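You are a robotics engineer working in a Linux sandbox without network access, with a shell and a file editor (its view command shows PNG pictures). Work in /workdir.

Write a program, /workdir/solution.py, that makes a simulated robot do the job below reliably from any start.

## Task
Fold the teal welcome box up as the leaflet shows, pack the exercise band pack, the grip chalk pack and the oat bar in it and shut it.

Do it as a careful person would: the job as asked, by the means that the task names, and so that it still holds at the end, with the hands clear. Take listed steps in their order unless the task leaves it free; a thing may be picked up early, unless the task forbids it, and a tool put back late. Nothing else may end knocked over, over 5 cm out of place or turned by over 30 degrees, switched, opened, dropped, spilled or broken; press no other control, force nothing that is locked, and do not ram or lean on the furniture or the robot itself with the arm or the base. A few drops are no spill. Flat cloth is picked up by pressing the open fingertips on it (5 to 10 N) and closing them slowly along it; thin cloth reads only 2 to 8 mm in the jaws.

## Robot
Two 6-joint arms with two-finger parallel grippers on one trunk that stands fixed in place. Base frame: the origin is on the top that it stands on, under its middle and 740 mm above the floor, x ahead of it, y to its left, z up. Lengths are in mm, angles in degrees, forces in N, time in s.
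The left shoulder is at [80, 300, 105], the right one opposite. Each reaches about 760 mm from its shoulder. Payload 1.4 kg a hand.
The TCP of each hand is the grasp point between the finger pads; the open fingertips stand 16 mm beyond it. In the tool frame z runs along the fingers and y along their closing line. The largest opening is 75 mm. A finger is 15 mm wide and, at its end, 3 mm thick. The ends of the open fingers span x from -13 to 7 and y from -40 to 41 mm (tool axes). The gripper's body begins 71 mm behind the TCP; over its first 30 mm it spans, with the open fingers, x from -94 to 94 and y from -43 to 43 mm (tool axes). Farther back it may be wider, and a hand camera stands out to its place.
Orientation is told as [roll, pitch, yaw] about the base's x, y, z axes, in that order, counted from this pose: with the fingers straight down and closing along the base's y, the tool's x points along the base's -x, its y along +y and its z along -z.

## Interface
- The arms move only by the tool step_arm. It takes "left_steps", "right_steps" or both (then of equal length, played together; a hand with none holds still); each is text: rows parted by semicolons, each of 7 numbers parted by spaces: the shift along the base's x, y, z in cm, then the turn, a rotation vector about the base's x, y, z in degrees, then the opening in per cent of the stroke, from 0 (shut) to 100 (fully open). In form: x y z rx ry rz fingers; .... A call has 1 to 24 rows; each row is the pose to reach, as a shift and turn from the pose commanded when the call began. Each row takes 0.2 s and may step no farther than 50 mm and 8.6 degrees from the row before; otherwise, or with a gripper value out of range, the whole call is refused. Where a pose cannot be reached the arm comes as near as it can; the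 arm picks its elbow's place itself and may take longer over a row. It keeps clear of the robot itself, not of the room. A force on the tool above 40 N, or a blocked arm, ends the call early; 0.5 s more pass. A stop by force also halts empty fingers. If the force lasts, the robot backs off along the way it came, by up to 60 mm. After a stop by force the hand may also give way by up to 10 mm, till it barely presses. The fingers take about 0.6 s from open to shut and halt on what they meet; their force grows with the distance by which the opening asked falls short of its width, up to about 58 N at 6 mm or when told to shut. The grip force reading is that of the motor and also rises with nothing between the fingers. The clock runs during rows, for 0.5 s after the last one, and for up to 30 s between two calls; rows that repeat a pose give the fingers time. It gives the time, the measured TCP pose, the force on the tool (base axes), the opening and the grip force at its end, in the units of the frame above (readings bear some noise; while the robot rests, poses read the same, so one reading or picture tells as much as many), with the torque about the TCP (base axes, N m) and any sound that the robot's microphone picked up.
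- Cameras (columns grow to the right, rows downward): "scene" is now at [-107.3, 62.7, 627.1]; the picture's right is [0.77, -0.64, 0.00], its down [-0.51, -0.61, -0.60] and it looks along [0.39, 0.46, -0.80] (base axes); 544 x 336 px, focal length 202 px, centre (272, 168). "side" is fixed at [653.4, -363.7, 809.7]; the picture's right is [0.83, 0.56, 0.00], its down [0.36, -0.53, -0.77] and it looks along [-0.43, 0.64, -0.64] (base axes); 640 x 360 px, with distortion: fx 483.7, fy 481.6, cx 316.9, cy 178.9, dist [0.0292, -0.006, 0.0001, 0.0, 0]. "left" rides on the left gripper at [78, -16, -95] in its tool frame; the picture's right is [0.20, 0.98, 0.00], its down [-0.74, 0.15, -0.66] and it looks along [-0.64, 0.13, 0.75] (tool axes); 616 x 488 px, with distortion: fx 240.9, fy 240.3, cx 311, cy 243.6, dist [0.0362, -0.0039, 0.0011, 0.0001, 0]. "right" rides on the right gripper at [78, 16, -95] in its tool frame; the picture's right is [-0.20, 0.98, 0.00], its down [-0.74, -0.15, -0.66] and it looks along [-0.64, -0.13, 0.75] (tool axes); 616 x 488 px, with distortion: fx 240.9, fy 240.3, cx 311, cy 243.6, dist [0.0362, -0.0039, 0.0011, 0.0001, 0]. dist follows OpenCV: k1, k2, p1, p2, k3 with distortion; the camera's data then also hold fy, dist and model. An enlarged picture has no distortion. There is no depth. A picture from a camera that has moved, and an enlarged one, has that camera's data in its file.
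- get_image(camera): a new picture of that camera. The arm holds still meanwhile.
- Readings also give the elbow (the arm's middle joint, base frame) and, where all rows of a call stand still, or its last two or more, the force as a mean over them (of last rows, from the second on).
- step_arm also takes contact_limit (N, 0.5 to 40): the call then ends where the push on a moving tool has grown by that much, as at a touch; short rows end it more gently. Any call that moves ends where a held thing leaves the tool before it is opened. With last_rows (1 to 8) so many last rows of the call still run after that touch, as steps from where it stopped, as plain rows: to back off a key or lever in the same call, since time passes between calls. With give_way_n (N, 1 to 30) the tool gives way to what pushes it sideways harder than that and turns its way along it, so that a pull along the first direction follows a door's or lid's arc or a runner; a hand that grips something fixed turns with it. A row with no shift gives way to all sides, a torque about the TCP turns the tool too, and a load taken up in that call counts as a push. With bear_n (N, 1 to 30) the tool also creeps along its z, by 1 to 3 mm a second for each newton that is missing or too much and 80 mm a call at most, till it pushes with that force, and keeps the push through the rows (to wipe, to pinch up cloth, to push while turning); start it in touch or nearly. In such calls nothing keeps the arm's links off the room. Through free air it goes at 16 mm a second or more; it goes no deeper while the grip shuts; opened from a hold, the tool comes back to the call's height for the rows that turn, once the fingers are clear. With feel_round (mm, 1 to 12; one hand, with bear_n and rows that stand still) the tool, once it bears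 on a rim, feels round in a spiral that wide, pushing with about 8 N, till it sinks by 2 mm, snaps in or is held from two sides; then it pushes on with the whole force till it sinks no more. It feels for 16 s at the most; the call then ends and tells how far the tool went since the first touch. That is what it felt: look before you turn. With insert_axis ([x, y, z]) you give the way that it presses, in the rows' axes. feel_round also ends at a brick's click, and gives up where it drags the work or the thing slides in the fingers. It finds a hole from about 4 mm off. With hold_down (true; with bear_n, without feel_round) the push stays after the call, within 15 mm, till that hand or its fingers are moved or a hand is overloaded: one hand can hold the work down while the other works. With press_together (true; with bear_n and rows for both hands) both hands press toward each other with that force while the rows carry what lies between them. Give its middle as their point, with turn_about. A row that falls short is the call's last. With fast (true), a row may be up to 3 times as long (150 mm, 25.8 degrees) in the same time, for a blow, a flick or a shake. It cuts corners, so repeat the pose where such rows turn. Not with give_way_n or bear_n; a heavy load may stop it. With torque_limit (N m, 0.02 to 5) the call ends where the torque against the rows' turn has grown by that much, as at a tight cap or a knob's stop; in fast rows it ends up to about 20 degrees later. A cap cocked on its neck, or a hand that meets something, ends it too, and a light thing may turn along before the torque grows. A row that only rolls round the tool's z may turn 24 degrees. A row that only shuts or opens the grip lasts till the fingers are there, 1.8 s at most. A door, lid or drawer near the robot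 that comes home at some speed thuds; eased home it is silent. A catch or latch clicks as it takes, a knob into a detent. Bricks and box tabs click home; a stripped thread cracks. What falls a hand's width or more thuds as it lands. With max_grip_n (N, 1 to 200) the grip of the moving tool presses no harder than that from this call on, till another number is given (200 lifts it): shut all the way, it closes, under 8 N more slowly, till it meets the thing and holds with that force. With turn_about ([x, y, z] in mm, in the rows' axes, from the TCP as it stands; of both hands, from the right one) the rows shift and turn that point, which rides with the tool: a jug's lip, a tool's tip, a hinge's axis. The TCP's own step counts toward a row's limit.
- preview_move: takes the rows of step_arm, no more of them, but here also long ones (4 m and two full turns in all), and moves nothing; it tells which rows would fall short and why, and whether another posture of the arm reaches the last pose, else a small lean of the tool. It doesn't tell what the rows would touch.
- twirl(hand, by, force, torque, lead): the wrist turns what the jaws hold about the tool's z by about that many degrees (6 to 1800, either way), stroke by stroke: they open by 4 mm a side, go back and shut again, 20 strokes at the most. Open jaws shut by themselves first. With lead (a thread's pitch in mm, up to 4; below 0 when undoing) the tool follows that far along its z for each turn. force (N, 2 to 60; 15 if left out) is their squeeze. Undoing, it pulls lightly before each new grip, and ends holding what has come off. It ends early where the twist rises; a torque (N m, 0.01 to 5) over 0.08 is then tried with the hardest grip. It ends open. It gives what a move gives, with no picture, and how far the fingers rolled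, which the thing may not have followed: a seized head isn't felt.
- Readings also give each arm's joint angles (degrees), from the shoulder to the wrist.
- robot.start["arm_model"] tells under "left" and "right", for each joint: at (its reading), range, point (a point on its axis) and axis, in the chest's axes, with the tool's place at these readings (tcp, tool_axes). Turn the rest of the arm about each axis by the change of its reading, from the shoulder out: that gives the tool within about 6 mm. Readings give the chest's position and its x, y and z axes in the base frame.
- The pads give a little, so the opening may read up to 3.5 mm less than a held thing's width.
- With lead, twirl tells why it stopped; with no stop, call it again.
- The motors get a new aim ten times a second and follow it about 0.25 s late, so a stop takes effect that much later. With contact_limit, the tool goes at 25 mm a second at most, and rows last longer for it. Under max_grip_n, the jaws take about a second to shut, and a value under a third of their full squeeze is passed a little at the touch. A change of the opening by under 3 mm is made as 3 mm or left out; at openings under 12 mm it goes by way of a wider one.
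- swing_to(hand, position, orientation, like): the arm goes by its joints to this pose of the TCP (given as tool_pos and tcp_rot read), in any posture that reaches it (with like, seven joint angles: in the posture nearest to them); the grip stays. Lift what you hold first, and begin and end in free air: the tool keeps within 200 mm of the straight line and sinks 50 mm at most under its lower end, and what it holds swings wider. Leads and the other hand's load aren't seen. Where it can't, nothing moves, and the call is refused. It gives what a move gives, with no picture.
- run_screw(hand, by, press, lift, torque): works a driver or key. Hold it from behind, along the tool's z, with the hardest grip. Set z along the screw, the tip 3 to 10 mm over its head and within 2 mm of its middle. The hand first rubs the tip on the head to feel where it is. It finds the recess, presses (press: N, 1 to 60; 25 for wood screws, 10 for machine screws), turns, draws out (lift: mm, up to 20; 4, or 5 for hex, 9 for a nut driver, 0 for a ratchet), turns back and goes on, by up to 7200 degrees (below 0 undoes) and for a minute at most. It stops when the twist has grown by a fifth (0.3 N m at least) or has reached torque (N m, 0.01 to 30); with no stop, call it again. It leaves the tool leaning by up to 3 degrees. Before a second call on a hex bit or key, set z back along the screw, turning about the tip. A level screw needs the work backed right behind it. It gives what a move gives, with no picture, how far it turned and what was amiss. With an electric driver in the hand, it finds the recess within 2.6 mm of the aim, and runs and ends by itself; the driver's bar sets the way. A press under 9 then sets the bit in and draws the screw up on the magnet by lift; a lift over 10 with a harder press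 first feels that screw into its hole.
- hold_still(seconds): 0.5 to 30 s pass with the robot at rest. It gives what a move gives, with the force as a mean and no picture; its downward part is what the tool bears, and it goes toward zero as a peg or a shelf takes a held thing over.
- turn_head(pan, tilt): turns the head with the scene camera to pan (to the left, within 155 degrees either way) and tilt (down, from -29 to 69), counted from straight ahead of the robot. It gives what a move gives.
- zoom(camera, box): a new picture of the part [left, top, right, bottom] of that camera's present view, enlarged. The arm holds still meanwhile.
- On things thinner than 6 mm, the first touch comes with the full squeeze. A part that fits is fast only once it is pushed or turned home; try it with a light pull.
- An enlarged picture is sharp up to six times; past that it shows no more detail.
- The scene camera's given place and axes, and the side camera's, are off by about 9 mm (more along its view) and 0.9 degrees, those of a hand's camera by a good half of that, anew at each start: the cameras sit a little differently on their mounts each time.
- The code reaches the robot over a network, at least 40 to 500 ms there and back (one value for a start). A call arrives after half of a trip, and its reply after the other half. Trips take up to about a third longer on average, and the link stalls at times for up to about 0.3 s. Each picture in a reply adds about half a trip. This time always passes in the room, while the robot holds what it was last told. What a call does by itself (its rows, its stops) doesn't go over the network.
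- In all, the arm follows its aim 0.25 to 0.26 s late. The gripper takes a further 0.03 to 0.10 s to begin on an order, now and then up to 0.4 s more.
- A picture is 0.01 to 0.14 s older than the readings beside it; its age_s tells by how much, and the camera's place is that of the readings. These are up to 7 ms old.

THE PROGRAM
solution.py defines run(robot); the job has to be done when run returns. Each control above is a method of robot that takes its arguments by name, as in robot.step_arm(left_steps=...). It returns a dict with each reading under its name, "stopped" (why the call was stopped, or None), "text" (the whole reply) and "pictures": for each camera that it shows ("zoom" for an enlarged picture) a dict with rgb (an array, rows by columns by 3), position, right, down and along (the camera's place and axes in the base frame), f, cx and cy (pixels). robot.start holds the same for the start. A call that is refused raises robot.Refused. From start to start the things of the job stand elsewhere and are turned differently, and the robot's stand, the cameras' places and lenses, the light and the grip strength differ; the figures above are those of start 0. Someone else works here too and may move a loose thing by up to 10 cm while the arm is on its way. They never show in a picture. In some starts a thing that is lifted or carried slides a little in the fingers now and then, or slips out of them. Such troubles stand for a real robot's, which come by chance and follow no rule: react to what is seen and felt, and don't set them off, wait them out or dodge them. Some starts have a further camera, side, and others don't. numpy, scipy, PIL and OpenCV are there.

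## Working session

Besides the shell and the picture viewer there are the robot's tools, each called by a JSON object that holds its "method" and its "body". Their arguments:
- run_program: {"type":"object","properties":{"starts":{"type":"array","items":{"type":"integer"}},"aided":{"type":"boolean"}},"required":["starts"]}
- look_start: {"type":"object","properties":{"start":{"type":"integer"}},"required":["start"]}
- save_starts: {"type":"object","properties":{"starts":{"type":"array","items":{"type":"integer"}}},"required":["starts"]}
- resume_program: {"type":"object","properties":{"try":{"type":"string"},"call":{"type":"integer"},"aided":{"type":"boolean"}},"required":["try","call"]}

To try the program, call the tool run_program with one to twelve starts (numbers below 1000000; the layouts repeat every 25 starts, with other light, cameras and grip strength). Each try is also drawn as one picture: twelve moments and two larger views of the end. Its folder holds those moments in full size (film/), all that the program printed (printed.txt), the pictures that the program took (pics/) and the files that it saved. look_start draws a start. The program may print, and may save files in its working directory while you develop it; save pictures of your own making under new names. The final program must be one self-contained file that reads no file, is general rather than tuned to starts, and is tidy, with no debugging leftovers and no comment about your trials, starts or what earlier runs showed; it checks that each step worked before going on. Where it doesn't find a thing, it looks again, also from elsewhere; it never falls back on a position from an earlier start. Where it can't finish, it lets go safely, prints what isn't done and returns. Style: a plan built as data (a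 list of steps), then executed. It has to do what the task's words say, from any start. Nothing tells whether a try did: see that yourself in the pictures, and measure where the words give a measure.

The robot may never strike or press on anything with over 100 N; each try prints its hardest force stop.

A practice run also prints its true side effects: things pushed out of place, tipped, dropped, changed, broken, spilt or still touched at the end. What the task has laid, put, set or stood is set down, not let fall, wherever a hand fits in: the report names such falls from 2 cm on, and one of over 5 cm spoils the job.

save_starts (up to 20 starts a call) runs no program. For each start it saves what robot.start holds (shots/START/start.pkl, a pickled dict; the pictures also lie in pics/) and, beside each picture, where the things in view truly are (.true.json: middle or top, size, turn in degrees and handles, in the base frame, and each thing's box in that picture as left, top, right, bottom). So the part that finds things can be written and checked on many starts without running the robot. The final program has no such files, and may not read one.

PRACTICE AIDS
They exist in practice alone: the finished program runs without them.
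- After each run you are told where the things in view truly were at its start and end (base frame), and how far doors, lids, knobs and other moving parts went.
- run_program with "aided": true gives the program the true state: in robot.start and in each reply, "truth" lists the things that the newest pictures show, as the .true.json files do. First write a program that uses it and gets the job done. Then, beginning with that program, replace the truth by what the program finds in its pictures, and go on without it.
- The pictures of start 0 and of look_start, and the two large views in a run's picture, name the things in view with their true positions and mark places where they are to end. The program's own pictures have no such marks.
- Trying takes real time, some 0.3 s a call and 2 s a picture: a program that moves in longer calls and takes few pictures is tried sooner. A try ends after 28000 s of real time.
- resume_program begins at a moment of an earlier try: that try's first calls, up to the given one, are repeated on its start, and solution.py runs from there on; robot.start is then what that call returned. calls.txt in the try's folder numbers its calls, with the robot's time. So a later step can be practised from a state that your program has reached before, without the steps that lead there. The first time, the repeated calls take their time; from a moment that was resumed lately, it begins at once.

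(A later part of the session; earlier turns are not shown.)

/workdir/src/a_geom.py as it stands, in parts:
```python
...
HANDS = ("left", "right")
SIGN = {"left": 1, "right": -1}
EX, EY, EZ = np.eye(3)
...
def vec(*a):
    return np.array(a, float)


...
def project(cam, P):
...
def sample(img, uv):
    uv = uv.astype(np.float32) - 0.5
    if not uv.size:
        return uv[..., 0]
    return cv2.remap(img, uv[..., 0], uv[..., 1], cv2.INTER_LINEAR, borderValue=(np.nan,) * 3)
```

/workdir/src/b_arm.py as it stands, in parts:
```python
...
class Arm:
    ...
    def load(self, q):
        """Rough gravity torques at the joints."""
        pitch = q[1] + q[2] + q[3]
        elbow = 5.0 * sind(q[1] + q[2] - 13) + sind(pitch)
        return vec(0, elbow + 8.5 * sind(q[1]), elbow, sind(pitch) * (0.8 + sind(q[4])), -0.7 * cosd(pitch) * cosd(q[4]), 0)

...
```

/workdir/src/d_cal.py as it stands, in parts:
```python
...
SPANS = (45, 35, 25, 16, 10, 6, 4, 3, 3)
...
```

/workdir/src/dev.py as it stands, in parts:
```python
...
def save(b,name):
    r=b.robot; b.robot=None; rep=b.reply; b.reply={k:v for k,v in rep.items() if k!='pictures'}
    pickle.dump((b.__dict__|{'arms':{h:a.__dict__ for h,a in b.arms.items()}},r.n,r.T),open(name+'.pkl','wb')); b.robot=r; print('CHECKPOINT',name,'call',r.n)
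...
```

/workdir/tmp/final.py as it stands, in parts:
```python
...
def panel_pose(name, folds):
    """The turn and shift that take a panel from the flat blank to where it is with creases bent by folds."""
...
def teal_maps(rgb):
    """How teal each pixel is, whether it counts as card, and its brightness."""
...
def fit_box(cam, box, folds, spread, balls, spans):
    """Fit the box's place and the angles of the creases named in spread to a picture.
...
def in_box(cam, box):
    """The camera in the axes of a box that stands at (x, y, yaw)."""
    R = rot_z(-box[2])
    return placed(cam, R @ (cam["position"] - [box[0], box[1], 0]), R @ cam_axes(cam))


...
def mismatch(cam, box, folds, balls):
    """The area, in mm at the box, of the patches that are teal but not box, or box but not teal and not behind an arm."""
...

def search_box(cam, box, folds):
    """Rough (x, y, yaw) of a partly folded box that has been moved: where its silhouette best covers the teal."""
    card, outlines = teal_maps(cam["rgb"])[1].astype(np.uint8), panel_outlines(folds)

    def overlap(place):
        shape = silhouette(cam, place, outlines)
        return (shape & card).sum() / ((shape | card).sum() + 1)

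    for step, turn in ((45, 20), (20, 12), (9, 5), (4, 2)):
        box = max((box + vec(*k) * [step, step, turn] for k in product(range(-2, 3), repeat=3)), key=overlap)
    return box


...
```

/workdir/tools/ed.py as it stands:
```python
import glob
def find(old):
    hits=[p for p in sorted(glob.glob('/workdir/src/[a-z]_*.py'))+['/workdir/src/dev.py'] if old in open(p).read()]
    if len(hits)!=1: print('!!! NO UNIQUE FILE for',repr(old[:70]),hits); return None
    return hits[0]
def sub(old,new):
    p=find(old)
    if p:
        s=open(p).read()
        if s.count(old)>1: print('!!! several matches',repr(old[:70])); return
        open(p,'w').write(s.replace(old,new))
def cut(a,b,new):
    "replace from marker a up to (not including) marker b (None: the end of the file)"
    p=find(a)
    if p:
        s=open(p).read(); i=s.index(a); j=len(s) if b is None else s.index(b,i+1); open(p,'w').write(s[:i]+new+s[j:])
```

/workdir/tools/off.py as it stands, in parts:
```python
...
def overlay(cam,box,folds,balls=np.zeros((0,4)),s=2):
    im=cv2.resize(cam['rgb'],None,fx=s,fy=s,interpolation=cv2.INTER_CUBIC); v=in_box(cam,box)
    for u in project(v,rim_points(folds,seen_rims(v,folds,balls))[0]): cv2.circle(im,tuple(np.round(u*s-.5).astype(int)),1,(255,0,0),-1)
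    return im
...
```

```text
start 57: the program ran to its end; ended at 1456 s after 669 calls; force stops 2, the hardest at 40 N; side effects: none; picture: runs/072_start57/film.png
truly, at the start (base frame, mm): teal welcome box middle [203.0, 163.0, 2.0], turned 90.0 degrees; exercise band pack middle [30.0, 480.0, 17.0], turned 93.0 degrees; teal welcome box inside top [199.0, 163.0, 3.0], turned 90.0 degrees; grip chalk pack middle [120.0, 479.0, 17.0], turned 89.0 degrees; oat bar middle [205.0, 478.0, 16.0], turned 86.0 degrees; teal welcome box right front ear middle [285.0, 271.0, 2.0], turned to -0.0 degrees (shut 90.0, open 0.0); teal welcome box front wall middle [286.0, 163.0, 2.0], turned to 0.0 degrees (shut 90.0, open 0.0); teal welcome box right outer wall middle [203.0, 280.0, 2.0], turned to -0.0 degrees (shut 90.0, open 0.0); teal welcome box right wall top middle [203.0, 313.0, 2.0], turned to 0.0 degrees (shut 90.0, open 0.0); teal welcome box right inner wall middle [204.0, 345.0, 2.0], turned to 0.0 degrees (shut 90.0, open 0.0); teal welcome box left front ear middle [285.0, 54.0, 2.0], turned to -0.0 degrees (shut 90.0, open 0.0); teal welcome box right back ear middle [122.0, 272.0, 2.0], turned to 0.0 degrees (shut 90.0, open 0.0); teal welcome box back wall middle [120.0, 163.0, 2.0], turned to -0.0 degrees (shut 90.0, open 0.0); teal welcome box left outer wall middle [203.0, 45.0, 2.0], turned to -0.0 degrees (shut 90.0, open 0.0); welcome box board middle [125.0, 479.0, 4.0], turned 89.0 degrees; teal welcome box left inner wall middle [203.0, -19.0, 2.0], turned to 0.0 degrees (shut 90.0, open 0.0)
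truly, at the end (base frame, mm): teal welcome box middle [261.0, -1.0, 2.0], turned -89.0 degrees; exercise band pack middle [30.0, 480.0, 17.0], turned 93.0 degrees; teal welcome box inside top [265.0, -1.0, 3.0], turned -89.0 degrees; grip chalk pack middle [120.0, 479.0, 17.0], turned 89.0 degrees; oat bar middle [196.0, 449.0, 16.0], turned 86.0 degrees; teal welcome box right inner wall middle [265.0, -182.0, 2.0], turned to -0.0 degrees (shut 90.0, open 0.0); welcome box board middle [125.0, 479.0, 4.0], turned 89.0 degrees; teal welcome box right wall top middle [265.0, -151.0, 2.0], turned to -0.0 degrees (shut 90.0, open 0.0); teal welcome box left wall top middle [259.0, 124.0, 51.0], turned to 21.4 degrees (shut 90.0, open 0.0); teal welcome box right outer wall middle [264.0, -118.0, 2.0], turned to 0.1 degrees (shut 90.0, open 0.0); teal welcome box left inner wall middle [259.0, 100.0, 67.0], turned to 79.7 degrees (shut 90.0, open 0.0); teal welcome box left outer wall middle [259.0, 106.0, 24.0], turned to 51.8 degrees (shut 90.0, open 0.0); teal welcome box right front ear middle [230.0, -86.0, 32.0], turned to 90.1 degrees (shut 90.0, open 0.0); teal welcome box left front ear middle [226.0, 84.0, 32.0], turned to 88.9 degrees (shut 90.0, open 0.0); teal welcome box right lid wing middle [342.0, -97.0, 110.0], turned to 1.1 degrees (shut 90.0, open 0.0); teal welcome box right back ear middle [301.0, -83.0, 34.0], turned to 93.3 degrees (shut 90.0, open 0.0)
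truly, parts that move: teal welcome box right front ear turns from 90 (shut) to 0 (open) degrees: -0 at the start, -8.4 to 155.7 on the way, 90.1 at the end; teal welcome box front wall turns from 90 (shut) to 0 (open) degrees: 0 at the start, 0 to 140.5 on the way, 83.2 at the end; teal welcome box right outer wall turns from 90 (shut) to 0 (open) degrees: -0 at the start, -0 to 1.1 on the way, 0.1 at the end; teal welcome box right wall top turns from 90 (shut) to 0 (open) degrees: 0 at the start, 0 to 0 on the way, -0 at the end; teal welcome box right inner wall turns from 90 (shut) to 0 (open) degrees: 0 at the start, 0 to 0 on the way, -0 at the end; teal welcome box left front ear turns from 90 (shut) to 0 (open) degrees: -0 at the start, -8.4 to 158.8 on the way, 88.9 at the end; teal welcome box right back ear turns from 90 (shut) to 0 (open) degrees: 0 at the start, 0 to 157.5 on the way, 93.3 at the end; teal welcome box back wall turns from 90 (shut) to 0 (open) degrees: -0 at the start, -0.1 to 133.3 on the way, 76.6 at the end
                                                                                                                                                                                                                                                                                                                                                                                                                                                                                                                                                                                                                                                                                                                                                                                                                                                                                                                                                                                                                                                                                                                                                                                                                                                                                                                                                                                              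                                                                                                                                                                                                                                                                                                                                                                                                                                                                                                 
INJ#160 back low | retry#165 inj | INJ#232 left back ear | retry#257 the left back ear is not folded far enough | INJ#346 left roll155 | retry#351 inj | retry#383 the side wall does not go home | retry#424 the side wall does not go home | retry#466 the side wall does not go home | retry#504 the side wall does not go home | retry#546 the side wall does not go home | retry#603 the left wall is not folded far enough | retry#666 the left wall is not folded far enough | FAILED 6 roll the left wall over
box 261,-1,2 y1 t0 bw?=77 fw?=83 lbe?=90 lfe=89 liw=80 low=52 lwt=21 rbe=93 rfe=90 exerc [ 30. 480.  17.] y93 t0 grip  [120. 479.  17.] y89 t0 oat b [196. 449.  16.] y86 t0

start 58: the program ran to its end; ended at 575 s after 222 calls; force stops 0; side effects: none; picture: runs/072_start58/film.png
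truly, at the start (base frame, mm): teal welcome box middle [196.0, 227.0, 2.0], turned 74.0 degrees; exercise band pack middle [52.0, 501.0, 17.0], turned 110.0 degrees; teal welcome box inside top [192.0, 228.0, 3.0], turned 74.0 degrees; grip chalk pack middle [138.0, 526.0, 17.0], turned 106.0 degrees; oat bar middle [220.0, 549.0, 16.0], turned 103.0 degrees; teal welcome box right front ear middle [305.0, 308.0, 2.0], turned to -0.0 degrees (shut 90.0, open 0.0); teal welcome box front wall middle [275.0, 203.0, 2.0], turned to 0.0 degrees (shut 90.0, open 0.0); teal welcome box right outer wall middle [229.0, 339.0, 2.0], turned to -0.0 degrees (shut 90.0, open 0.0); teal welcome box right wall top middle [238.0, 370.0, 2.0], turned to 0.0 degrees (shut 90.0, open 0.0); teal welcome box right inner wall middle [247.0, 401.0, 2.0], turned to 0.0 degrees (shut 90.0, open 0.0); teal welcome box left front ear middle [243.0, 99.0, 2.0], turned to -0.0 degrees (shut 90.0, open 0.0); teal welcome box right back ear middle [148.0, 354.0, 2.0], turned to 0.0 degrees (shut 90.0, open 0.0); teal welcome box back wall middle [116.0, 250.0, 2.0], turned to -0.0 degrees (shut 90.0, open 0.0); teal welcome box left outer wall middle [162.0, 114.0, 2.0], turned to -0.0 degrees (shut 90.0, open 0.0); teal welcome box left wall top middle [153.0, 83.0, 2.0], turned to 0.0 degrees (shut 90.0, open 0.0); teal welcome box right lid wing middle [65.0, 368.0, 2.0], turned to 0.0 degrees (shut 90.0, open 0.0)
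truly, at the end (base frame, mm): teal welcome box middle [300.0, 34.0, 2.0], turned -178.0 degrees; exercise band pack middle [52.0, 501.0, 17.0], turned 110.0 degrees; teal welcome box inside top [300.0, 30.0, 3.0], turned -178.0 degrees; grip chalk pack middle [138.0, 526.0, 17.0], turned 106.0 degrees; oat bar middle [220.0, 549.0, 16.0], turned 103.0 degrees; welcome box board middle [143.0, 527.0, 4.0], turned 106.0 degrees; teal welcome box front wall middle [298.0, 92.0, 30.0], turned to 83.2 degrees (shut 90.0, open 0.0); teal welcome box right front ear middle [189.0, 88.0, 29.0], turned to -1.0 degrees (shut 90.0, open 0.0); teal welcome box right lid wing middle [205.0, -61.0, 106.0], turned to 0.2 degrees (shut 90.0, open 0.0); teal welcome box tuck flap middle [304.0, -83.0, 179.0], turned to 1.2 degrees (shut 90.0, open 0.0); teal welcome box lid middle [303.0, -57.0, 105.0], turned to -0.1 degrees (shut 90.0, open 0.0); teal welcome box left front ear middle [406.0, 96.0, 29.0], turned to -1.0 degrees (shut 90.0, open 0.0); teal welcome box right back ear middle [194.0, -33.0, 28.0], turned to 0.2 degrees (shut 90.0, open 0.0); teal welcome box back wall middle [302.0, -30.0, 29.0], turned to 70.2 degrees (shut 90.0, open 0.0); teal welcome box right outer wall middle [182.0, 30.0, 2.0], turned to 0.0 degrees (shut 90.0, open 0.0); teal welcome box left lid wing middle [401.0, -54.0, 106.0], turned to 0.3 degrees (shut 90.0, open 0.0)
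truly, parts that move: teal welcome box right front ear turns from 90 (shut) to 0 (open) degrees: -0 at the start, -7.8 to 1.3 on the way, -1 at the end; teal welcome box front wall turns from 90 (shut) to 0 (open) degrees: 0 at the start, 0 to 140.2 on the way, 83.2 at the end; teal welcome box right outer wall turns from 90 (shut) to 0 (open) degrees: -0 at the start, -0 to 0.1 on the way, 0 at the end; teal welcome box right wall top turns from 90 (shut) to 0 (open) degrees: 0 at the start, 0 to 0 on the way, 0 at the end; teal welcome box right inner wall turns from 90 (shut) to 0 (open) degrees: 0 at the start, 0 to 0 on the way, 0 at the end; teal welcome box left front ear turns from 90 (shut) to 0 (open) degrees: -0 at the start, -7.8 to 0.4 on the way, -1 at the end; teal welcome box right back ear turns from 90 (shut) to 0 (open) degrees: 0 at the start, 0 to 0.2 on the way, 0.2 at the end; teal welcome box back wall turns from 90 (shut) to 0 (open) degrees: -0 at the start, -0.1 to 132.2 on the way, 70.2 at the end
                                                                                                                                                                                                                                                                                                                                                                                                                                                                                                                                                                                                                                                                                                                                                                                                                                                                                                                                                                                                                                                                                                                                                                                                                                                                                                                                                                                                             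                                                                                                                                                                                                                                                                                                                                                                                                                                                                                                                                                                                                                                                     
INJ#180 back bent | retry#187 inj | retry#195 the right arm finds no free way | retry#199 the right arm finds no free way | retry#203 the right arm finds no free way | retry#207 the right arm finds no free way | retry#211 the right arm finds no free way | retry#215 the right arm finds no free way | retry#219 the right arm finds no free way | FAILED 3 stand the front and back walls up
box 300,34,2 y-88 t0 bw=70 fw=83 exerc [ 52. 501.  17.] y110 t0 grip  [138. 526.  17.] y106 t0 oat b [220. 549.  16.] y103 t0

start 59: the program ran to its end; ended at 1489 s after 598 calls; force stops 0; side effects: none; picture: runs/072_start59/film.png
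truly, at the start (base frame, mm): teal welcome box middle [243.0, 197.0, 2.0], turned 80.0 degrees; exercise band pack middle [21.0, 606.0, 17.0], turned 76.0 degrees; teal welcome box inside top [239.0, 198.0, 3.0], turned 80.0 degrees; grip chalk pack middle [106.0, 578.0, 17.0], turned 72.0 degrees; oat bar middle [187.0, 552.0, 16.0], turned 69.0 degrees; teal welcome box right front ear middle [342.0, 290.0, 2.0], turned to -0.0 degrees (shut 90.0, open 0.0); teal welcome box front wall middle [324.0, 183.0, 2.0], turned to -0.0 degrees (shut 90.0, open 0.0); teal welcome box right outer wall middle [263.0, 313.0, 2.0], turned to -0.0 degrees (shut 90.0, open 0.0); teal welcome box right wall top middle [269.0, 345.0, 2.0], turned to 0.0 degrees (shut 90.0, open 0.0); teal welcome box right inner wall middle [275.0, 376.0, 2.0], turned to 0.0 degrees (shut 90.0, open 0.0); teal welcome box right back ear middle [181.0, 318.0, 2.0], turned to 0.0 degrees (shut 90.0, open 0.0); teal welcome box left front ear middle [304.0, 76.0, 2.0], turned to -0.0 degrees (shut 90.0, open 0.0); teal welcome box back wall middle [161.0, 212.0, 2.0], turned to -0.0 degrees (shut 90.0, open 0.0); teal welcome box left outer wall middle [222.0, 82.0, 2.0], turned to -0.0 degrees (shut 90.0, open 0.0); teal welcome box right lid wing middle [98.0, 323.0, 2.0], turned to 0.0 degrees (shut 90.0, open 0.0); teal welcome box left wall top middle [217.0, 50.0, 2.0], turned to 0.0 degrees (shut 90.0, open 0.0)
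truly, at the end (base frame, mm): teal welcome box middle [253.0, -8.0, 2.0], turned -89.0 degrees; exercise band pack middle [256.0, -3.0, 12.0], turned -89.0 degrees; teal welcome box inside top [257.0, -8.0, 3.0], turned -89.0 degrees; grip chalk pack middle [255.0, -7.0, 29.0], turned -89.0 degrees; oat bar middle [254.0, 2.0, 45.0], turned -89.0 degrees; teal welcome box right wall top middle [254.0, -93.0, 60.0], turned to 88.9 degrees (shut 90.0, open 0.0); teal welcome box right outer wall middle [254.0, -96.0, 31.0], turned to 89.5 degrees (shut 90.0, open 0.0); teal welcome box right front ear middle [224.0, -93.0, 29.0], turned to 89.7 degrees (shut 90.0, open 0.0); teal welcome box right inner wall middle [254.0, -89.0, 31.0], turned to 90.4 degrees (shut 90.0, open 0.0); teal welcome box right back ear middle [284.0, -93.0, 29.0], turned to 89.8 degrees (shut 90.0, open 0.0); teal welcome box left wall top middle [252.0, 77.0, 60.0], turned to 87.5 degrees (shut 90.0, open 0.0); teal welcome box left outer wall middle [252.0, 81.0, 31.0], turned to 89.5 degrees (shut 90.0, open 0.0); teal welcome box right lid wing middle [255.0, -80.0, 37.0], turned to 103.1 degrees (shut 90.0, open 0.0); teal welcome box left front ear middle [222.0, 77.0, 29.0], turned to 89.5 degrees (shut 90.0, open 0.0); teal welcome box left back ear middle [282.0, 78.0, 29.0], turned to 89.5 degrees (shut 90.0, open 0.0); teal welcome box left inner wall middle [252.0, 73.0, 31.0], turned to 91.8 degrees (shut 90.0, open 0.0)
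truly, parts that move: teal welcome box right front ear turns from 90 (shut) to 0 (open) degrees: -0 at the start, -9.3 to 157.4 on the way, 89.7 at the end; teal welcome box front wall turns from 90 (shut) to 0 (open) degrees: -0 at the start, -0 to 140.9 on the way, 89.3 at the end; teal welcome box right outer wall turns from 90 (shut) to 0 (open) degrees: -0 at the start, -0 to 90.6 on the way, 89.5 at the end; teal welcome box right wall top turns from 90 (shut) to 0 (open) degrees: 0 at the start, 0 to 98.3 on the way, 88.9 at the end; teal welcome box right inner wall turns from 90 (shut) to 0 (open) degrees: 0 at the start, 0 to 105.3 on the way, 90.4 at the end; teal welcome box right back ear turns from 90 (shut) to 0 (open) degrees: 0 at the start, 0 to 160.8 on the way, 89.8 at the end; teal welcome box left front ear turns from 90 (shut) to 0 (open) degrees: -0 at the start, -9.3 to 155.1 on the way, 89.5 at the end; teal welcome box back wall turns from 90 (shut) to 0 (open) degrees: -0 at the start, -0.2 to 131.9 on the way, 91.1 at the end
                                                                                                                                                                                                                                                                                                                                                                                                                                                                                                                                                                                                                                                                                                                                                                                                                                                                                                                                                                                                                                                                                                                                                                                                                                                                                                                                                                               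                                                                                                                                                                                                                                                                                                                                                                                                                                                                                                                                                                                                                                                                                                                                                                                                                                                                                        
INJ#522 tuck | retry#530 inj | INJ#575 shut3 | retry#583 the lid is not folded far enough
box 253,-8,2 y1 t0 bw?=91 fw?=89 lbe=90 lfe=90 liw=92 llw?=103 low=90 lwt=88 l?=91 rbe=90 rfe=90 riw=90 rlw=103 row=90 rwt=89 tf?=88 exerc [256.  -3.  12.] y-89 t0 grip  [255.  -7.  29.] y-89 t0 oat b [254.   2.  45.] y-89 t0

start 60: the program ran to its end; ended at 1887 s after 735 calls; force stops 0; side effects: none; picture: runs/072_start60/film.png
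truly, at the start (base frame, mm): teal welcome box middle [178.0, 208.0, 2.0], turned 90.0 degrees; exercise band pack middle [49.0, 518.0, 17.0], turned 102.0 degrees; teal welcome box inside top [174.0, 208.0, 3.0], turned 90.0 degrees; grip chalk pack middle [138.0, 531.0, 17.0], turned 99.0 degrees; oat bar middle [222.0, 543.0, 16.0], turned 95.0 degrees; teal welcome box right front ear middle [259.0, 317.0, 2.0], turned to -0.0 degrees (shut 90.0, open 0.0); teal welcome box front wall middle [261.0, 208.0, 2.0], turned to 0.0 degrees (shut 90.0, open 0.0); teal welcome box right outer wall middle [178.0, 325.0, 2.0], turned to -0.0 degrees (shut 90.0, open 0.0); teal welcome box right wall top middle [178.0, 358.0, 2.0], turned to 0.0 degrees (shut 90.0, open 0.0); teal welcome box left front ear middle [260.0, 100.0, 2.0], turned to -0.0 degrees (shut 90.0, open 0.0); teal welcome box right inner wall middle [178.0, 390.0, 2.0], turned to 0.0 degrees (shut 90.0, open 0.0); teal welcome box left outer wall middle [179.0, 90.0, 2.0], turned to -0.0 degrees (shut 90.0, open 0.0); teal welcome box right back ear middle [96.0, 316.0, 2.0], turned to 0.0 degrees (shut 90.0, open 0.0); teal welcome box back wall middle [95.0, 208.0, 2.0], turned to -0.0 degrees (shut 90.0, open 0.0); teal welcome box left wall top middle [179.0, 58.0, 2.0], turned to 0.0 degrees (shut 90.0, open 0.0); teal welcome box left inner wall middle [179.0, 26.0, 2.0], turned to 0.0 degrees (shut 90.0, open 0.0)
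truly, at the end (base frame, mm): teal welcome box middle [246.0, -2.0, 2.0], turned -91.0 degrees; exercise band pack middle [249.0, 0.0, 12.0], turned -91.0 degrees; teal welcome box inside top [250.0, -2.0, 3.0], turned -91.0 degrees; grip chalk pack middle [249.0, 2.0, 29.0], turned -91.0 degrees; oat bar middle [248.0, 0.0, 45.0], turned -90.0 degrees; welcome box board middle [143.0, 532.0, 4.0], turned 98.0 degrees; teal welcome box right wall top middle [245.0, -87.0, 60.0], turned to 89.7 degrees (shut 90.0, open 0.0); teal welcome box right outer wall middle [245.0, -90.0, 31.0], turned to 89.5 degrees (shut 90.0, open 0.0); teal welcome box right front ear middle [214.0, -86.0, 29.0], turned to 89.6 degrees (shut 90.0, open 0.0); teal welcome box right inner wall middle [245.0, -83.0, 31.0], turned to 89.6 degrees (shut 90.0, open 0.0); teal welcome box right back ear middle [274.0, -87.0, 29.0], turned to 89.6 degrees (shut 90.0, open 0.0); teal welcome box left wall top middle [246.0, 84.0, 60.0], turned to 87.6 degrees (shut 90.0, open 0.0); teal welcome box left outer wall middle [246.0, 87.0, 31.0], turned to 89.5 degrees (shut 90.0, open 0.0); teal welcome box left front ear middle [216.0, 84.0, 29.0], turned to 89.5 degrees (shut 90.0, open 0.0); teal welcome box right lid wing middle [246.0, -74.0, 37.0], turned to 103.2 degrees (shut 90.0, open 0.0); teal welcome box left inner wall middle [246.0, 80.0, 31.0], turned to 91.7 degrees (shut 90.0, open 0.0)
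truly, parts that move: teal welcome box right front ear turns from 90 (shut) to 0 (open) degrees: -0 at the start, -9.6 to 159.2 on the way, 89.6 at the end; teal welcome box front wall turns from 90 (shut) to 0 (open) degrees: 0 at the start, 0 to 140.9 on the way, 89.4 at the end; teal welcome box right outer wall turns from 90 (shut) to 0 (open) degrees: -0 at the start, -0 to 90.6 on the way, 89.5 at the end; teal welcome box right wall top turns from 90 (shut) to 0 (open) degrees: 0 at the start, 0 to 98.3 on the way, 89.7 at the end; teal welcome box left front ear turns from 90 (shut) to 0 (open) degrees: -0 at the start, -9.6 to 157.4 on the way, 89.5 at the end; teal welcome box right inner wall turns from 90 (shut) to 0 (open) degrees: 0 at the start, 0 to 108.2 on the way, 89.6 at the end; teal welcome box left outer wall turns from 90 (shut) to 0 (open) degrees: -0 at the start, -0.6 to 90.6 on the way, 89.5 at the end; teal welcome box right back ear turns from 90 (shut) to 0 (open) degrees: 0 at the start, 0 to 159.3 on the way, 89.6 at the end
                                                                                                                                                                                                                                                                                                                                                                                                                                                                                                                                                                                                                                                                                                                                                                                                                                                                                                                                                                                                                                                                                                                                                                                                                                                                                                                                                                            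                                                                                                                                                                                                                                                                                                                                                                                                                                                                                                                                                                                                                                                                               
INJ#148 front low | retry#153 inj | INJ#228 left back ear | retry#254 the left back ear is not folded far enough | INJ#317 left raised | retry#331 inj | INJ#407 right raised | retry#420 inj | INJ#578 left wing | retry#596 the left wing is not folded far enough | INJ#691 shut1 | retry#697 inj
box 246,-2,2 y-1 t0 bw?=91 fw?=89 lbe?=90 lfe=90 liw=92 llw?=97 low=90 lwt=88 l?=92 rbe=90 rfe=90 riw=90 rlw=103 row=90 rwt=90 tf?=88 exerc [249.   0.  12.] y-91 t0 grip  [249.   2.  29.] y-91 t0 oat b [248.   0.  45.] y-90 t0

start 61: the program ran to its end; ended at 698 s after 325 calls; force stops 2, the hardest at 40 N; side effects: none; picture: runs/072_start61/film.png
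truly, at the start (base frame, mm): teal welcome box middle [215.0, 183.0, 2.0], turned 68.0 degrees; exercise band pack middle [48.0, 537.0, 17.0], turned 117.0 degrees; teal welcome box inside top [211.0, 184.0, 3.0], turned 68.0 degrees; grip chalk pack middle [131.0, 573.0, 17.0], turned 114.0 degrees; oat bar middle [209.0, 606.0, 16.0], turned 110.0 degrees; teal welcome box right front ear middle [331.0, 253.0, 2.0], turned to -0.0 degrees (shut 90.0, open 0.0); teal welcome box right inner wall middle [283.0, 351.0, 2.0], turned to 0.0 degrees (shut 90.0, open 0.0); teal welcome box right wall top middle [271.0, 322.0, 2.0], turned to 0.0 degrees (shut 90.0, open 0.0); teal welcome box right outer wall middle [259.0, 292.0, 2.0], turned to -0.0 degrees (shut 90.0, open 0.0); teal welcome box front wall middle [292.0, 152.0, 2.0], turned to 0.0 degrees (shut 90.0, open 0.0); teal welcome box right back ear middle [180.0, 314.0, 2.0], turned to 0.0 degrees (shut 90.0, open 0.0); teal welcome box back wall middle [138.0, 214.0, 2.0], turned to -0.0 degrees (shut 90.0, open 0.0); teal welcome box left front ear middle [250.0, 52.0, 2.0], turned to -0.0 degrees (shut 90.0, open 0.0); teal welcome box right lid wing middle [99.0, 335.0, 2.0], turned to 0.0 degrees (shut 90.0, open 0.0); teal welcome box left outer wall middle [171.0, 74.0, 2.0], turned to -0.0 degrees (shut 90.0, open 0.0); teal welcome box lid middle [63.0, 244.0, 2.0], turned to -0.0 degrees (shut 90.0, open 0.0)
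truly, at the end (base frame, mm): teal welcome box middle [277.0, -44.0, 33.0], turned 169.0 degrees; exercise band pack middle [48.0, 537.0, 17.0], turned 117.0 degrees; teal welcome box inside top [276.0, -48.0, 32.0], turned 169.0 degrees; grip chalk pack middle [131.0, 573.0, 17.0], turned 114.0 degrees; oat bar middle [209.0, 606.0, 16.0], turned 110.0 degrees; teal welcome box tuck flap middle [230.0, -271.0, 2.0], turned to 1.0 degrees (shut 90.0, open 0.0); teal welcome box lid middle [246.0, -195.0, 2.0], turned to -1.3 degrees (shut 90.0, open 0.0); teal welcome box left lid wing middle [342.0, -215.0, 2.0], turned to 0.5 degrees (shut 90.0, open 0.0); teal welcome box right lid wing middle [150.0, -176.0, 3.0], turned to 0.2 degrees (shut 90.0, open 0.0); teal welcome box back wall middle [262.0, -115.0, 2.0], turned to 36.8 degrees (shut 90.0, open 0.0); teal welcome box left back ear middle [369.0, -135.0, 2.0], turned to 0.4 degrees (shut 90.0, open 0.0); teal welcome box right back ear middle [156.0, -92.0, 3.0], turned to 0.3 degrees (shut 90.0, open 0.0); welcome box board middle [135.0, 575.0, 4.0], turned 113.0 degrees; teal welcome box left outer wall middle [392.0, -67.0, 33.0], turned to -0.6 degrees (shut 90.0, open 0.0); teal welcome box front wall middle [283.0, -15.0, 90.0], turned to 83.7 degrees (shut 90.0, open 0.0); teal welcome box right outer wall middle [162.0, -20.0, 34.0], turned to 0.0 degrees (shut 90.0, open 0.0)
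truly, parts that move: teal welcome box right front ear turns from 90 (shut) to 0 (open) degrees: -0 at the start, -8 to 0.3 on the way, -1 at the end; teal welcome box right inner wall turns from 90 (shut) to 0 (open) degrees: 0 at the start, 0 to 0.1 on the way, 0.1 at the end; teal welcome box right wall top turns from 90 (shut) to 0 (open) degrees: 0 at the start, 0 to 0.1 on the way, 0.1 at the end; teal welcome box right outer wall turns from 90 (shut) to 0 (open) degrees: -0 at the start, -0 to 0.5 on the way, 0 at the end; teal welcome box front wall turns from 90 (shut) to 0 (open) degrees: 0 at the start, 0 to 140.3 on the way, 83.7 at the end; teal welcome box right back ear turns from 90 (shut) to 0 (open) degrees: 0 at the start, 0 to 0.5 on the way, 0.3 at the end; teal welcome box back wall turns from 90 (shut) to 0 (open) degrees: -0 at the start, -0 to 103.6 on the way, 36.8 at the end; teal welcome box left front ear turns from 90 (shut) to 0 (open) degrees: -0 at the start, -8 to 0.2 on the way, -1.1 at the end
                                                                                                                                                                                                                                                                                                                                                                                                                                                                                                                                                                                                                                                                                                                                                                                                                                                                                                                                                                                                                                                                                                                                                                                                                                                                                                                                                                                                         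                                                                                                                                                                                                                                                                                                                                                                                                                                                                                                                                                                                        
INJ#162 back low | retry#166 inj | retry#220 the back is not folded far enough | retry#261 the box is not to be seen as it should be | retry#273 the box is not to be seen as it should be | retry#286 the box is not to be seen as it should be | retry#298 the box is not to be seen as it should be | retry#310 the box is not to be seen as it should be | retry#322 the box is not to be seen as it should be | FAILED 3 stand the front and back walls up
box 277,-44,33 y-101 t36 bw=37 fw=84 exerc [ 48. 537.  17.] y117 t0 grip  [131. 573.  17.] y114 t0 oat b [209. 606.  16.] y110 t0

start 62: the program ran to its end; ended at 585 s after 209 calls; force stops 0; side effects: none; picture: runs/072_start62/film.png
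truly, at the start (base frame, mm): teal welcome box middle [199.0, 216.0, 2.0], turned 103.0 degrees; exercise band pack middle [18.0, 498.0, 17.0], turned 106.0 degrees; teal welcome box inside top [195.0, 215.0, 3.0], turned 103.0 degrees; grip chalk pack middle [105.0, 517.0, 17.0], turned 103.0 degrees; oat bar middle [188.0, 536.0, 16.0], turned 99.0 degrees; teal welcome box front wall middle [280.0, 235.0, 2.0], turned to 0.0 degrees (shut 90.0, open 0.0); teal welcome box right front ear middle [253.0, 341.0, 2.0], turned to -0.0 degrees (shut 90.0, open 0.0); teal welcome box left front ear middle [304.0, 129.0, 2.0], turned to -0.0 degrees (shut 90.0, open 0.0); teal welcome box right outer wall middle [172.0, 330.0, 2.0], turned to -0.0 degrees (shut 90.0, open 0.0); teal welcome box right wall top middle [164.0, 362.0, 2.0], turned to 0.0 degrees (shut 90.0, open 0.0); teal welcome box left outer wall middle [227.0, 102.0, 2.0], turned to -0.0 degrees (shut 90.0, open 0.0); teal welcome box right inner wall middle [157.0, 393.0, 2.0], turned to 0.0 degrees (shut 90.0, open 0.0); teal welcome box left wall top middle [234.0, 70.0, 2.0], turned to 0.0 degrees (shut 90.0, open 0.0); teal welcome box back wall middle [118.0, 197.0, 2.0], turned to -0.0 degrees (shut 90.0, open 0.0); teal welcome box left inner wall middle [242.0, 39.0, 2.0], turned to 0.0 degrees (shut 90.0, open 0.0); teal welcome box right back ear middle [95.0, 302.0, 2.0], turned to 0.0 degrees (shut 90.0, open 0.0)
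truly, at the end (base frame, mm): teal welcome box middle [306.0, 32.0, 2.0], turned -180.0 degrees; exercise band pack middle [18.0, 498.0, 17.0], turned 106.0 degrees; teal welcome box inside top [306.0, 28.0, 3.0], turned -180.0 degrees; grip chalk pack middle [105.0, 517.0, 17.0], turned 103.0 degrees; oat bar middle [188.0, 536.0, 16.0], turned 99.0 degrees; welcome box board middle [110.0, 518.0, 4.0], turned 103.0 degrees; teal welcome box right front ear middle [197.0, 89.0, 29.0], turned to -0.9 degrees (shut 90.0, open 0.0); teal welcome box front wall middle [306.0, 89.0, 30.0], turned to 83.5 degrees (shut 90.0, open 0.0); teal welcome box right lid wing middle [208.0, -58.0, 107.0], turned to 0.2 degrees (shut 90.0, open 0.0); teal welcome box tuck flap middle [306.0, -81.0, 180.0], turned to 1.2 degrees (shut 90.0, open 0.0); teal welcome box lid middle [306.0, -57.0, 106.0], turned to -0.0 degrees (shut 90.0, open 0.0); teal welcome box left front ear middle [414.0, 89.0, 29.0], turned to -0.9 degrees (shut 90.0, open 0.0); teal welcome box right back ear middle [197.0, -31.0, 28.0], turned to 0.2 degrees (shut 90.0, open 0.0); teal welcome box right outer wall middle [188.0, 31.0, 2.0], turned to 0.0 degrees (shut 90.0, open 0.0); teal welcome box back wall middle [306.0, -32.0, 29.0], turned to 71.7 degrees (shut 90.0, open 0.0); teal welcome box right wall top middle [156.0, 31.0, 2.0], turned to -0.0 degrees (shut 90.0, open 0.0)
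truly, parts that move: teal welcome box front wall turns from 90 (shut) to 0 (open) degrees: 0 at the start, 0 to 140.6 on the way, 83.5 at the end; teal welcome box right front ear turns from 90 (shut) to 0 (open) degrees: -0 at the start, -8.5 to 0.4 on the way, -0.9 at the end; teal welcome box left front ear turns from 90 (shut) to 0 (open) degrees: -0 at the start, -8.5 to 0.1 on the way, -0.9 at the end; teal welcome box right outer wall turns from 90 (shut) to 0 (open) degrees: -0 at the start, -0 to -0 on the way, 0 at the end; teal welcome box right wall top turns from 90 (shut) to 0 (open) degrees: 0 at the start, 0 to 0 on the way, -0 at the end; teal welcome box left outer wall turns from 90 (shut) to 0 (open) degrees: -0 at the start, -0.5 to -0 on the way, -0.5 at the end; teal welcome box right inner wall turns from 90 (shut) to 0 (open) degrees: 0 at the start, 0 to 0 on the way, 0 at the end; teal welcome box left wall top turns from 90 (shut) to 0 (open) degrees: 0 at the start, 0 to 0.2 on the way, 0.1 at the end
                                                                                                                                                                                                                                                                                                                                                                                                                                                                                                                                                                                                                                                                                                                                                                                                                                                                                                                                                                                                                                                                                                                                                                                                                                                                                                                                                                                                       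                                                                                                                                                                                                                                                                                                                                                                                                                                                                                                                                                                                                                                                            
INJ#166 back bent | retry#173 inj | retry#181 the right arm finds no free way | retry#185 the right arm finds no free way | retry#189 the right arm finds no free way | retry#193 the right arm finds no free way | retry#197 the right arm finds no free way | retry#202 the right arm finds no free way | retry#206 the right arm finds no free way | FAILED 3 stand the front and back walls up
box 306,32,2 y-90 t0 bw=72 fw=84 exerc [ 18. 498.  17.] y106 t0 grip  [105. 517.  17.] y103 t0 oat b [188. 536.  16.] y99 t0

start 63: the program ran to its end; ended at 1353 s after 587 calls; force stops 0; side effects: none; picture: runs/072_start63/film.png
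truly, at the start (base frame, mm): teal welcome box middle [232.0, 243.0, 2.0], turned 90.0 degrees; exercise band pack middle [52.0, 560.0, 17.0], turned 99.0 degrees; teal welcome box inside top [228.0, 243.0, 3.0], turned 90.0 degrees; grip chalk pack middle [142.0, 568.0, 17.0], turned 95.0 degrees; oat bar middle [226.0, 575.0, 16.0], turned 92.0 degrees; teal welcome box front wall middle [314.0, 244.0, 2.0], turned to 0.0 degrees (shut 90.0, open 0.0); teal welcome box right front ear middle [313.0, 352.0, 2.0], turned to -0.0 degrees (shut 90.0, open 0.0); teal welcome box left front ear middle [313.0, 135.0, 2.0], turned to -0.0 degrees (shut 90.0, open 0.0); teal welcome box right outer wall middle [232.0, 361.0, 2.0], turned to -0.0 degrees (shut 90.0, open 0.0); teal welcome box right wall top middle [232.0, 393.0, 2.0], turned to 0.0 degrees (shut 90.0, open 0.0); teal welcome box right inner wall middle [231.0, 425.0, 2.0], turned to 0.0 degrees (shut 90.0, open 0.0); teal welcome box left outer wall middle [232.0, 126.0, 2.0], turned to -0.0 degrees (shut 90.0, open 0.0); teal welcome box back wall middle [148.0, 243.0, 2.0], turned to -0.0 degrees (shut 90.0, open 0.0); teal welcome box right back ear middle [150.0, 352.0, 2.0], turned to 0.0 degrees (shut 90.0, open 0.0); teal welcome box left wall top middle [232.0, 94.0, 2.0], turned to 0.0 degrees (shut 90.0, open 0.0); teal welcome box left inner wall middle [232.0, 62.0, 2.0], turned to 0.0 degrees (shut 90.0, open 0.0)
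truly, at the end (base frame, mm): teal welcome box middle [259.0, -6.0, 2.0], turned -95.0 degrees; exercise band pack middle [52.0, 560.0, 17.0], turned 99.0 degrees; teal welcome box inside top [263.0, -7.0, 3.0], turned -95.0 degrees; grip chalk pack middle [142.0, 568.0, 17.0], turned 95.0 degrees; oat bar middle [226.0, 575.0, 16.0], turned 92.0 degrees; teal welcome box right inner wall middle [242.0, -187.0, 2.0], turned to -0.0 degrees (shut 90.0, open 0.0); teal welcome box right wall top middle [245.0, -155.0, 2.0], turned to -0.1 degrees (shut 90.0, open 0.0); teal welcome box left wall top middle [271.0, 119.0, 49.0], turned to 35.2 degrees (shut 90.0, open 0.0); teal welcome box left inner wall middle [269.0, 102.0, 75.0], turned to 42.2 degrees (shut 90.0, open 0.0); teal welcome box right outer wall middle [248.0, -123.0, 2.0], turned to 0.1 degrees (shut 90.0, open 0.0); teal welcome box left outer wall middle [269.0, 101.0, 24.0], turned to 49.8 degrees (shut 90.0, open 0.0); teal welcome box right lid wing middle [326.0, -111.0, 110.0], turned to 0.5 degrees (shut 90.0, open 0.0); teal welcome box left front ear middle [227.0, 88.0, 35.0], turned to 76.5 degrees (shut 90.0, open 0.0); teal welcome box right back ear middle [288.0, -92.0, 34.0], turned to 94.2 degrees (shut 90.0, open 0.0); teal welcome box right front ear middle [211.0, -86.0, 35.0], turned to 93.3 degrees (shut 90.0, open 0.0); teal welcome box left back ear middle [303.0, 76.0, 34.0], turned to 87.5 degrees (shut 90.0, open 0.0)
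truly, parts that move: teal welcome box front wall turns from 90 (shut) to 0 (open) degrees: 0 at the start, 0 to 140.2 on the way, 71.6 at the end; teal welcome box right front ear turns from 90 (shut) to 0 (open) degrees: -0 at the start, -7.8 to 157.4 on the way, 93.3 at the end; teal welcome box left front ear turns from 90 (shut) to 0 (open) degrees: -0 at the start, -7.8 to 155 on the way, 76.5 at the end; teal welcome box right outer wall turns from 90 (shut) to 0 (open) degrees: -0 at the start, -0 to 0.7 on the way, 0.1 at the end; teal welcome box right wall top turns from 90 (shut) to 0 (open) degrees: 0 at the start, -0.1 to 0 on the way, -0.1 at the end; teal welcome box right inner wall turns from 90 (shut) to 0 (open) degrees: 0 at the start, 0 to 0 on the way, -0 at the end; teal welcome box left outer wall turns from 90 (shut) to 0 (open) degrees: -0 at the start, -0.6 to 90.5 on the way, 49.8 at the end; teal welcome box back wall turns from 90 (shut) to 0 (open) degrees: -0 at the start, -0 to 134.1 on the way, 77.8 at the end
                                                                                                                                                                                                                                                                                                                                                                                                                                                                                                                                                                                                                                                                                                                                                                                                                                                                                                                                                                                                                                                                                                                                                                                                                                                                                                                                                                                         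                                                                                                                                                                                                                                                                                                                                                                                                                                                                                                                                                         
INJ#205 left back ear | retry#230 the left back ear is not folded far enough | INJ#312 left roll155 | retry#317 inj | retry#351 the side wall does not go home | retry#389 the side wall does not go home | retry#434 the side wall does not go home | retry#468 the side wall does not go home | retry#509 the side wall does not go home | retry#542 the side wall does not go home | retry#576 the side wall does not go home | FAILED 6 roll the left wall over
box 259,-6,2 y-5 t0 bw?=78 fw?=72 lbe=88 lfe=76 liw=42 low=50 lwt=35 rbe=94 rfe=93 exerc [ 52. 560.  17.] y99 t0 grip  [142. 568.  17.] y95 t0 oat b [226. 575.  16.] y92 t0
```

```bash
cd /workdir
for s in 52 55; do awk '/^STEP 5/,/^STEP 6/' runs/072_start$s/printed.txt | grep -E "seen|INJ" | cut -c1-220; done
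```

```text
  seen #253 [270.1   0.3  -1.2] 296/327 f=76 b=69 l=-0 t=1  | box 278,1,2 y-1 t0 bw?=68 fw?=76 lbe=93 lfe=93
  seen #261 [270.1  -0.   -1.3] 219/248 f=77 b=69  | box 278,1,2 y-1 t0 bw=68 fw=76 lbe=93 lfe=93
  seen #272 [270.1  -0.2  -1.2] 185/251 f=77 b=66  | box 279,1,2 y-1 t0 bw=65 fw=76 lbe=93 lfe=93 rbe=95
INJECT right front ear
  seen #285 [270.1   0.3  -1.2] 280/330 f=80 b=67 rbe=95 rfe=90 [237, 235, 230, 229, 184, 190, 185, 178, 162, 167, 163, 156, 149, 156, 150, 144] | box 279,1,2 y-1 t0 bw?=65 fw?=79 lbe=93 lfe=93 rbe=95 rfe=62
  seen #221 [267.7  -0.6  -0.4] 286/328 f=77 b=66 l=-1 t=1  | box 275,-2,2 y-1 t0 bw?=65 fw?=76 lbe=92 lfe=94
  seen #228 [267.8  -1.   -0.5] 216/249 f=77 b=66  | box 275,-2,2 y-1 t0 bw=65 fw=76 lbe=92 lfe=94
  seen #239 [268.   -1.2  -0.5] 196/248 f=77 b=66  | box 275,-2,2 y-1 t0 bw=65 fw=76 lbe=92 lfe=94 rbe=96
INJECT right front ear
  seen #252 [267.7  -1.1  -0.4] 277/332 f=80 b=66 rbe=95 rfe=90 [234, 234, 226, 225, 191, 199, 195, 190, 173, 181, 175, 173, 159, 167, 163, 158] | box 275,-2,2 y-1 t0 bw?=65 fw?=80 lbe=92 lfe=94 rbe=96 rfe=62
```

```bash
cd /workdir; cat > tmp/t.py <<'E'
from off import *
import os
ims=[]
for st,n in ((52,285),(55,252)):
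    cam,box0,folds,spread,guesses,balls,T,fresh=pickle.load(open(f'runs/072_start{st}/obs{n:03d}.pkl','rb'))
    row=[]
    for g in guesses[:3]:
        place,f,agree,due=fit_box(cam,box0,{**folds,**g},spread,balls,SPANS[2:])
        print(st,g.values(),round(f['right front ear']),agree,due,mismatch(cam,place,f,balls))
        if g is guesses[0] or g is guesses[1]:
            im=overlay(cam,place,f,s=4); u=project(in_box(cam,place),vec(-40,-95,30))*4
            row.append(im[int(u[1])-160:int(u[1])+160,int(u[0])-200:int(u[0])+200])
    ims.append(np.hstack(row))
Image.fromarray(np.hstack(ims)).save('tmp/m.png')
E
./py tmp/t.py
```

```text
52 dict_values([90, 90]) 90 280 330 241.95866217435113
52 dict_values([90, 60]) 60 279 321 241.95799793623036
52 dict_values([90, 30]) 31 281 331 241.95862998622513
55 dict_values([90, 90]) 90 277 332 111.3572047016671
55 dict_values([90, 60]) 60 277 323 111.3574358070655
55 dict_values([90, 30]) 31 277 332 111.35727491173272
```

View /workdir/tmp/m.png

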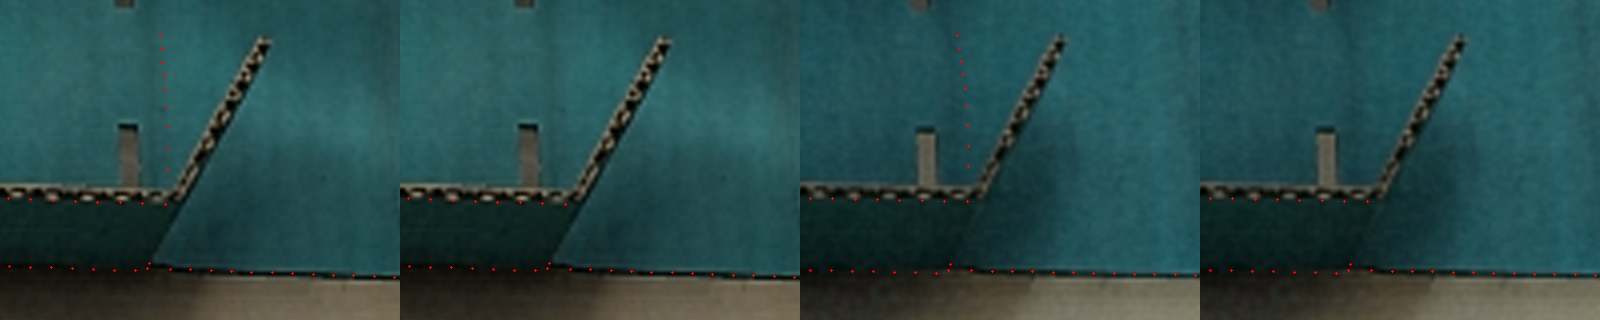

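```bash
cd /workdir; cat > tmp/e.py <<'E'
from ed import *
sub('''def search_box(cam, box, folds):''','''def ear_angle(cam, box, folds, hand):
    """The angle of a front ear, which is seen edge on: where its cut edge shows as a stripe in the teal. Or None."""
    name, view, card = hand + " front ear", in_box(cam, box), teal_maps(cam["rgb"])[1]
    edge = np.array([(np.interp(y, (85, 109.5, 134.2), (-109.5, -108.5, -94)), y * SIGN[hand], 1.5) for y in range(96, 134, 2)])

    def stripe(angle):
        R, t = panel_pose(name, {**folds, name: angle})
        on, *beside_it = (sample(card, project(view, (edge + d * EZ) @ R.T + t)[None]) for d in (0, -4, 4))
        return np.nanmean((1 - on) * np.prod(beside_it, 0))

    angle = max(range(20, 130), key=stripe)
    return angle if stripe(angle) > 0.4 else None


def search_box(cam, box, folds):''')
E
./py tmp/e.py; cat > tmp/t.py <<'E'
from off import *
out=[]
for f in sorted(glob.glob('runs/0[67][782]_start*/obs*.pkl')):
    try: cam,box0,folds,spread,guesses,balls,T,fresh=pickle.load(open(f,'rb'))
    except Exception as e: continue
    for h in HANDS:
        n=h+' front ear'
        if n in spread and n in T:
            place,fo,agree,due=fit_box(cam,box0,{**folds,**guesses[0]},spread,balls,SPANS[2:])
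            a=ear_angle(cam,place,fo,h); t=T[n]['now']
            out.append((h[0],f[5:17],t,a,fo[n]))
d=np.array([o[3]-o[2] for o in out if o[3] is not None]); print(len(out),len(d),d.mean(),d.std(),d.min(),d.max())
print([o for o in out if o[3] is None or abs(o[3]-o[2])>5 or o[2]<88])
E
./py tmp/t.py | sed 's/np.float64//g'
```

```text
70 70 0.13857142857142749 0.4617645835404064 -0.7000000000000028 1.8999999999999986
[('r', '072_start52/', 61.7, 62, (90.0)), ('r', '072_start55/', 62.1, 64, (90.0))]
```

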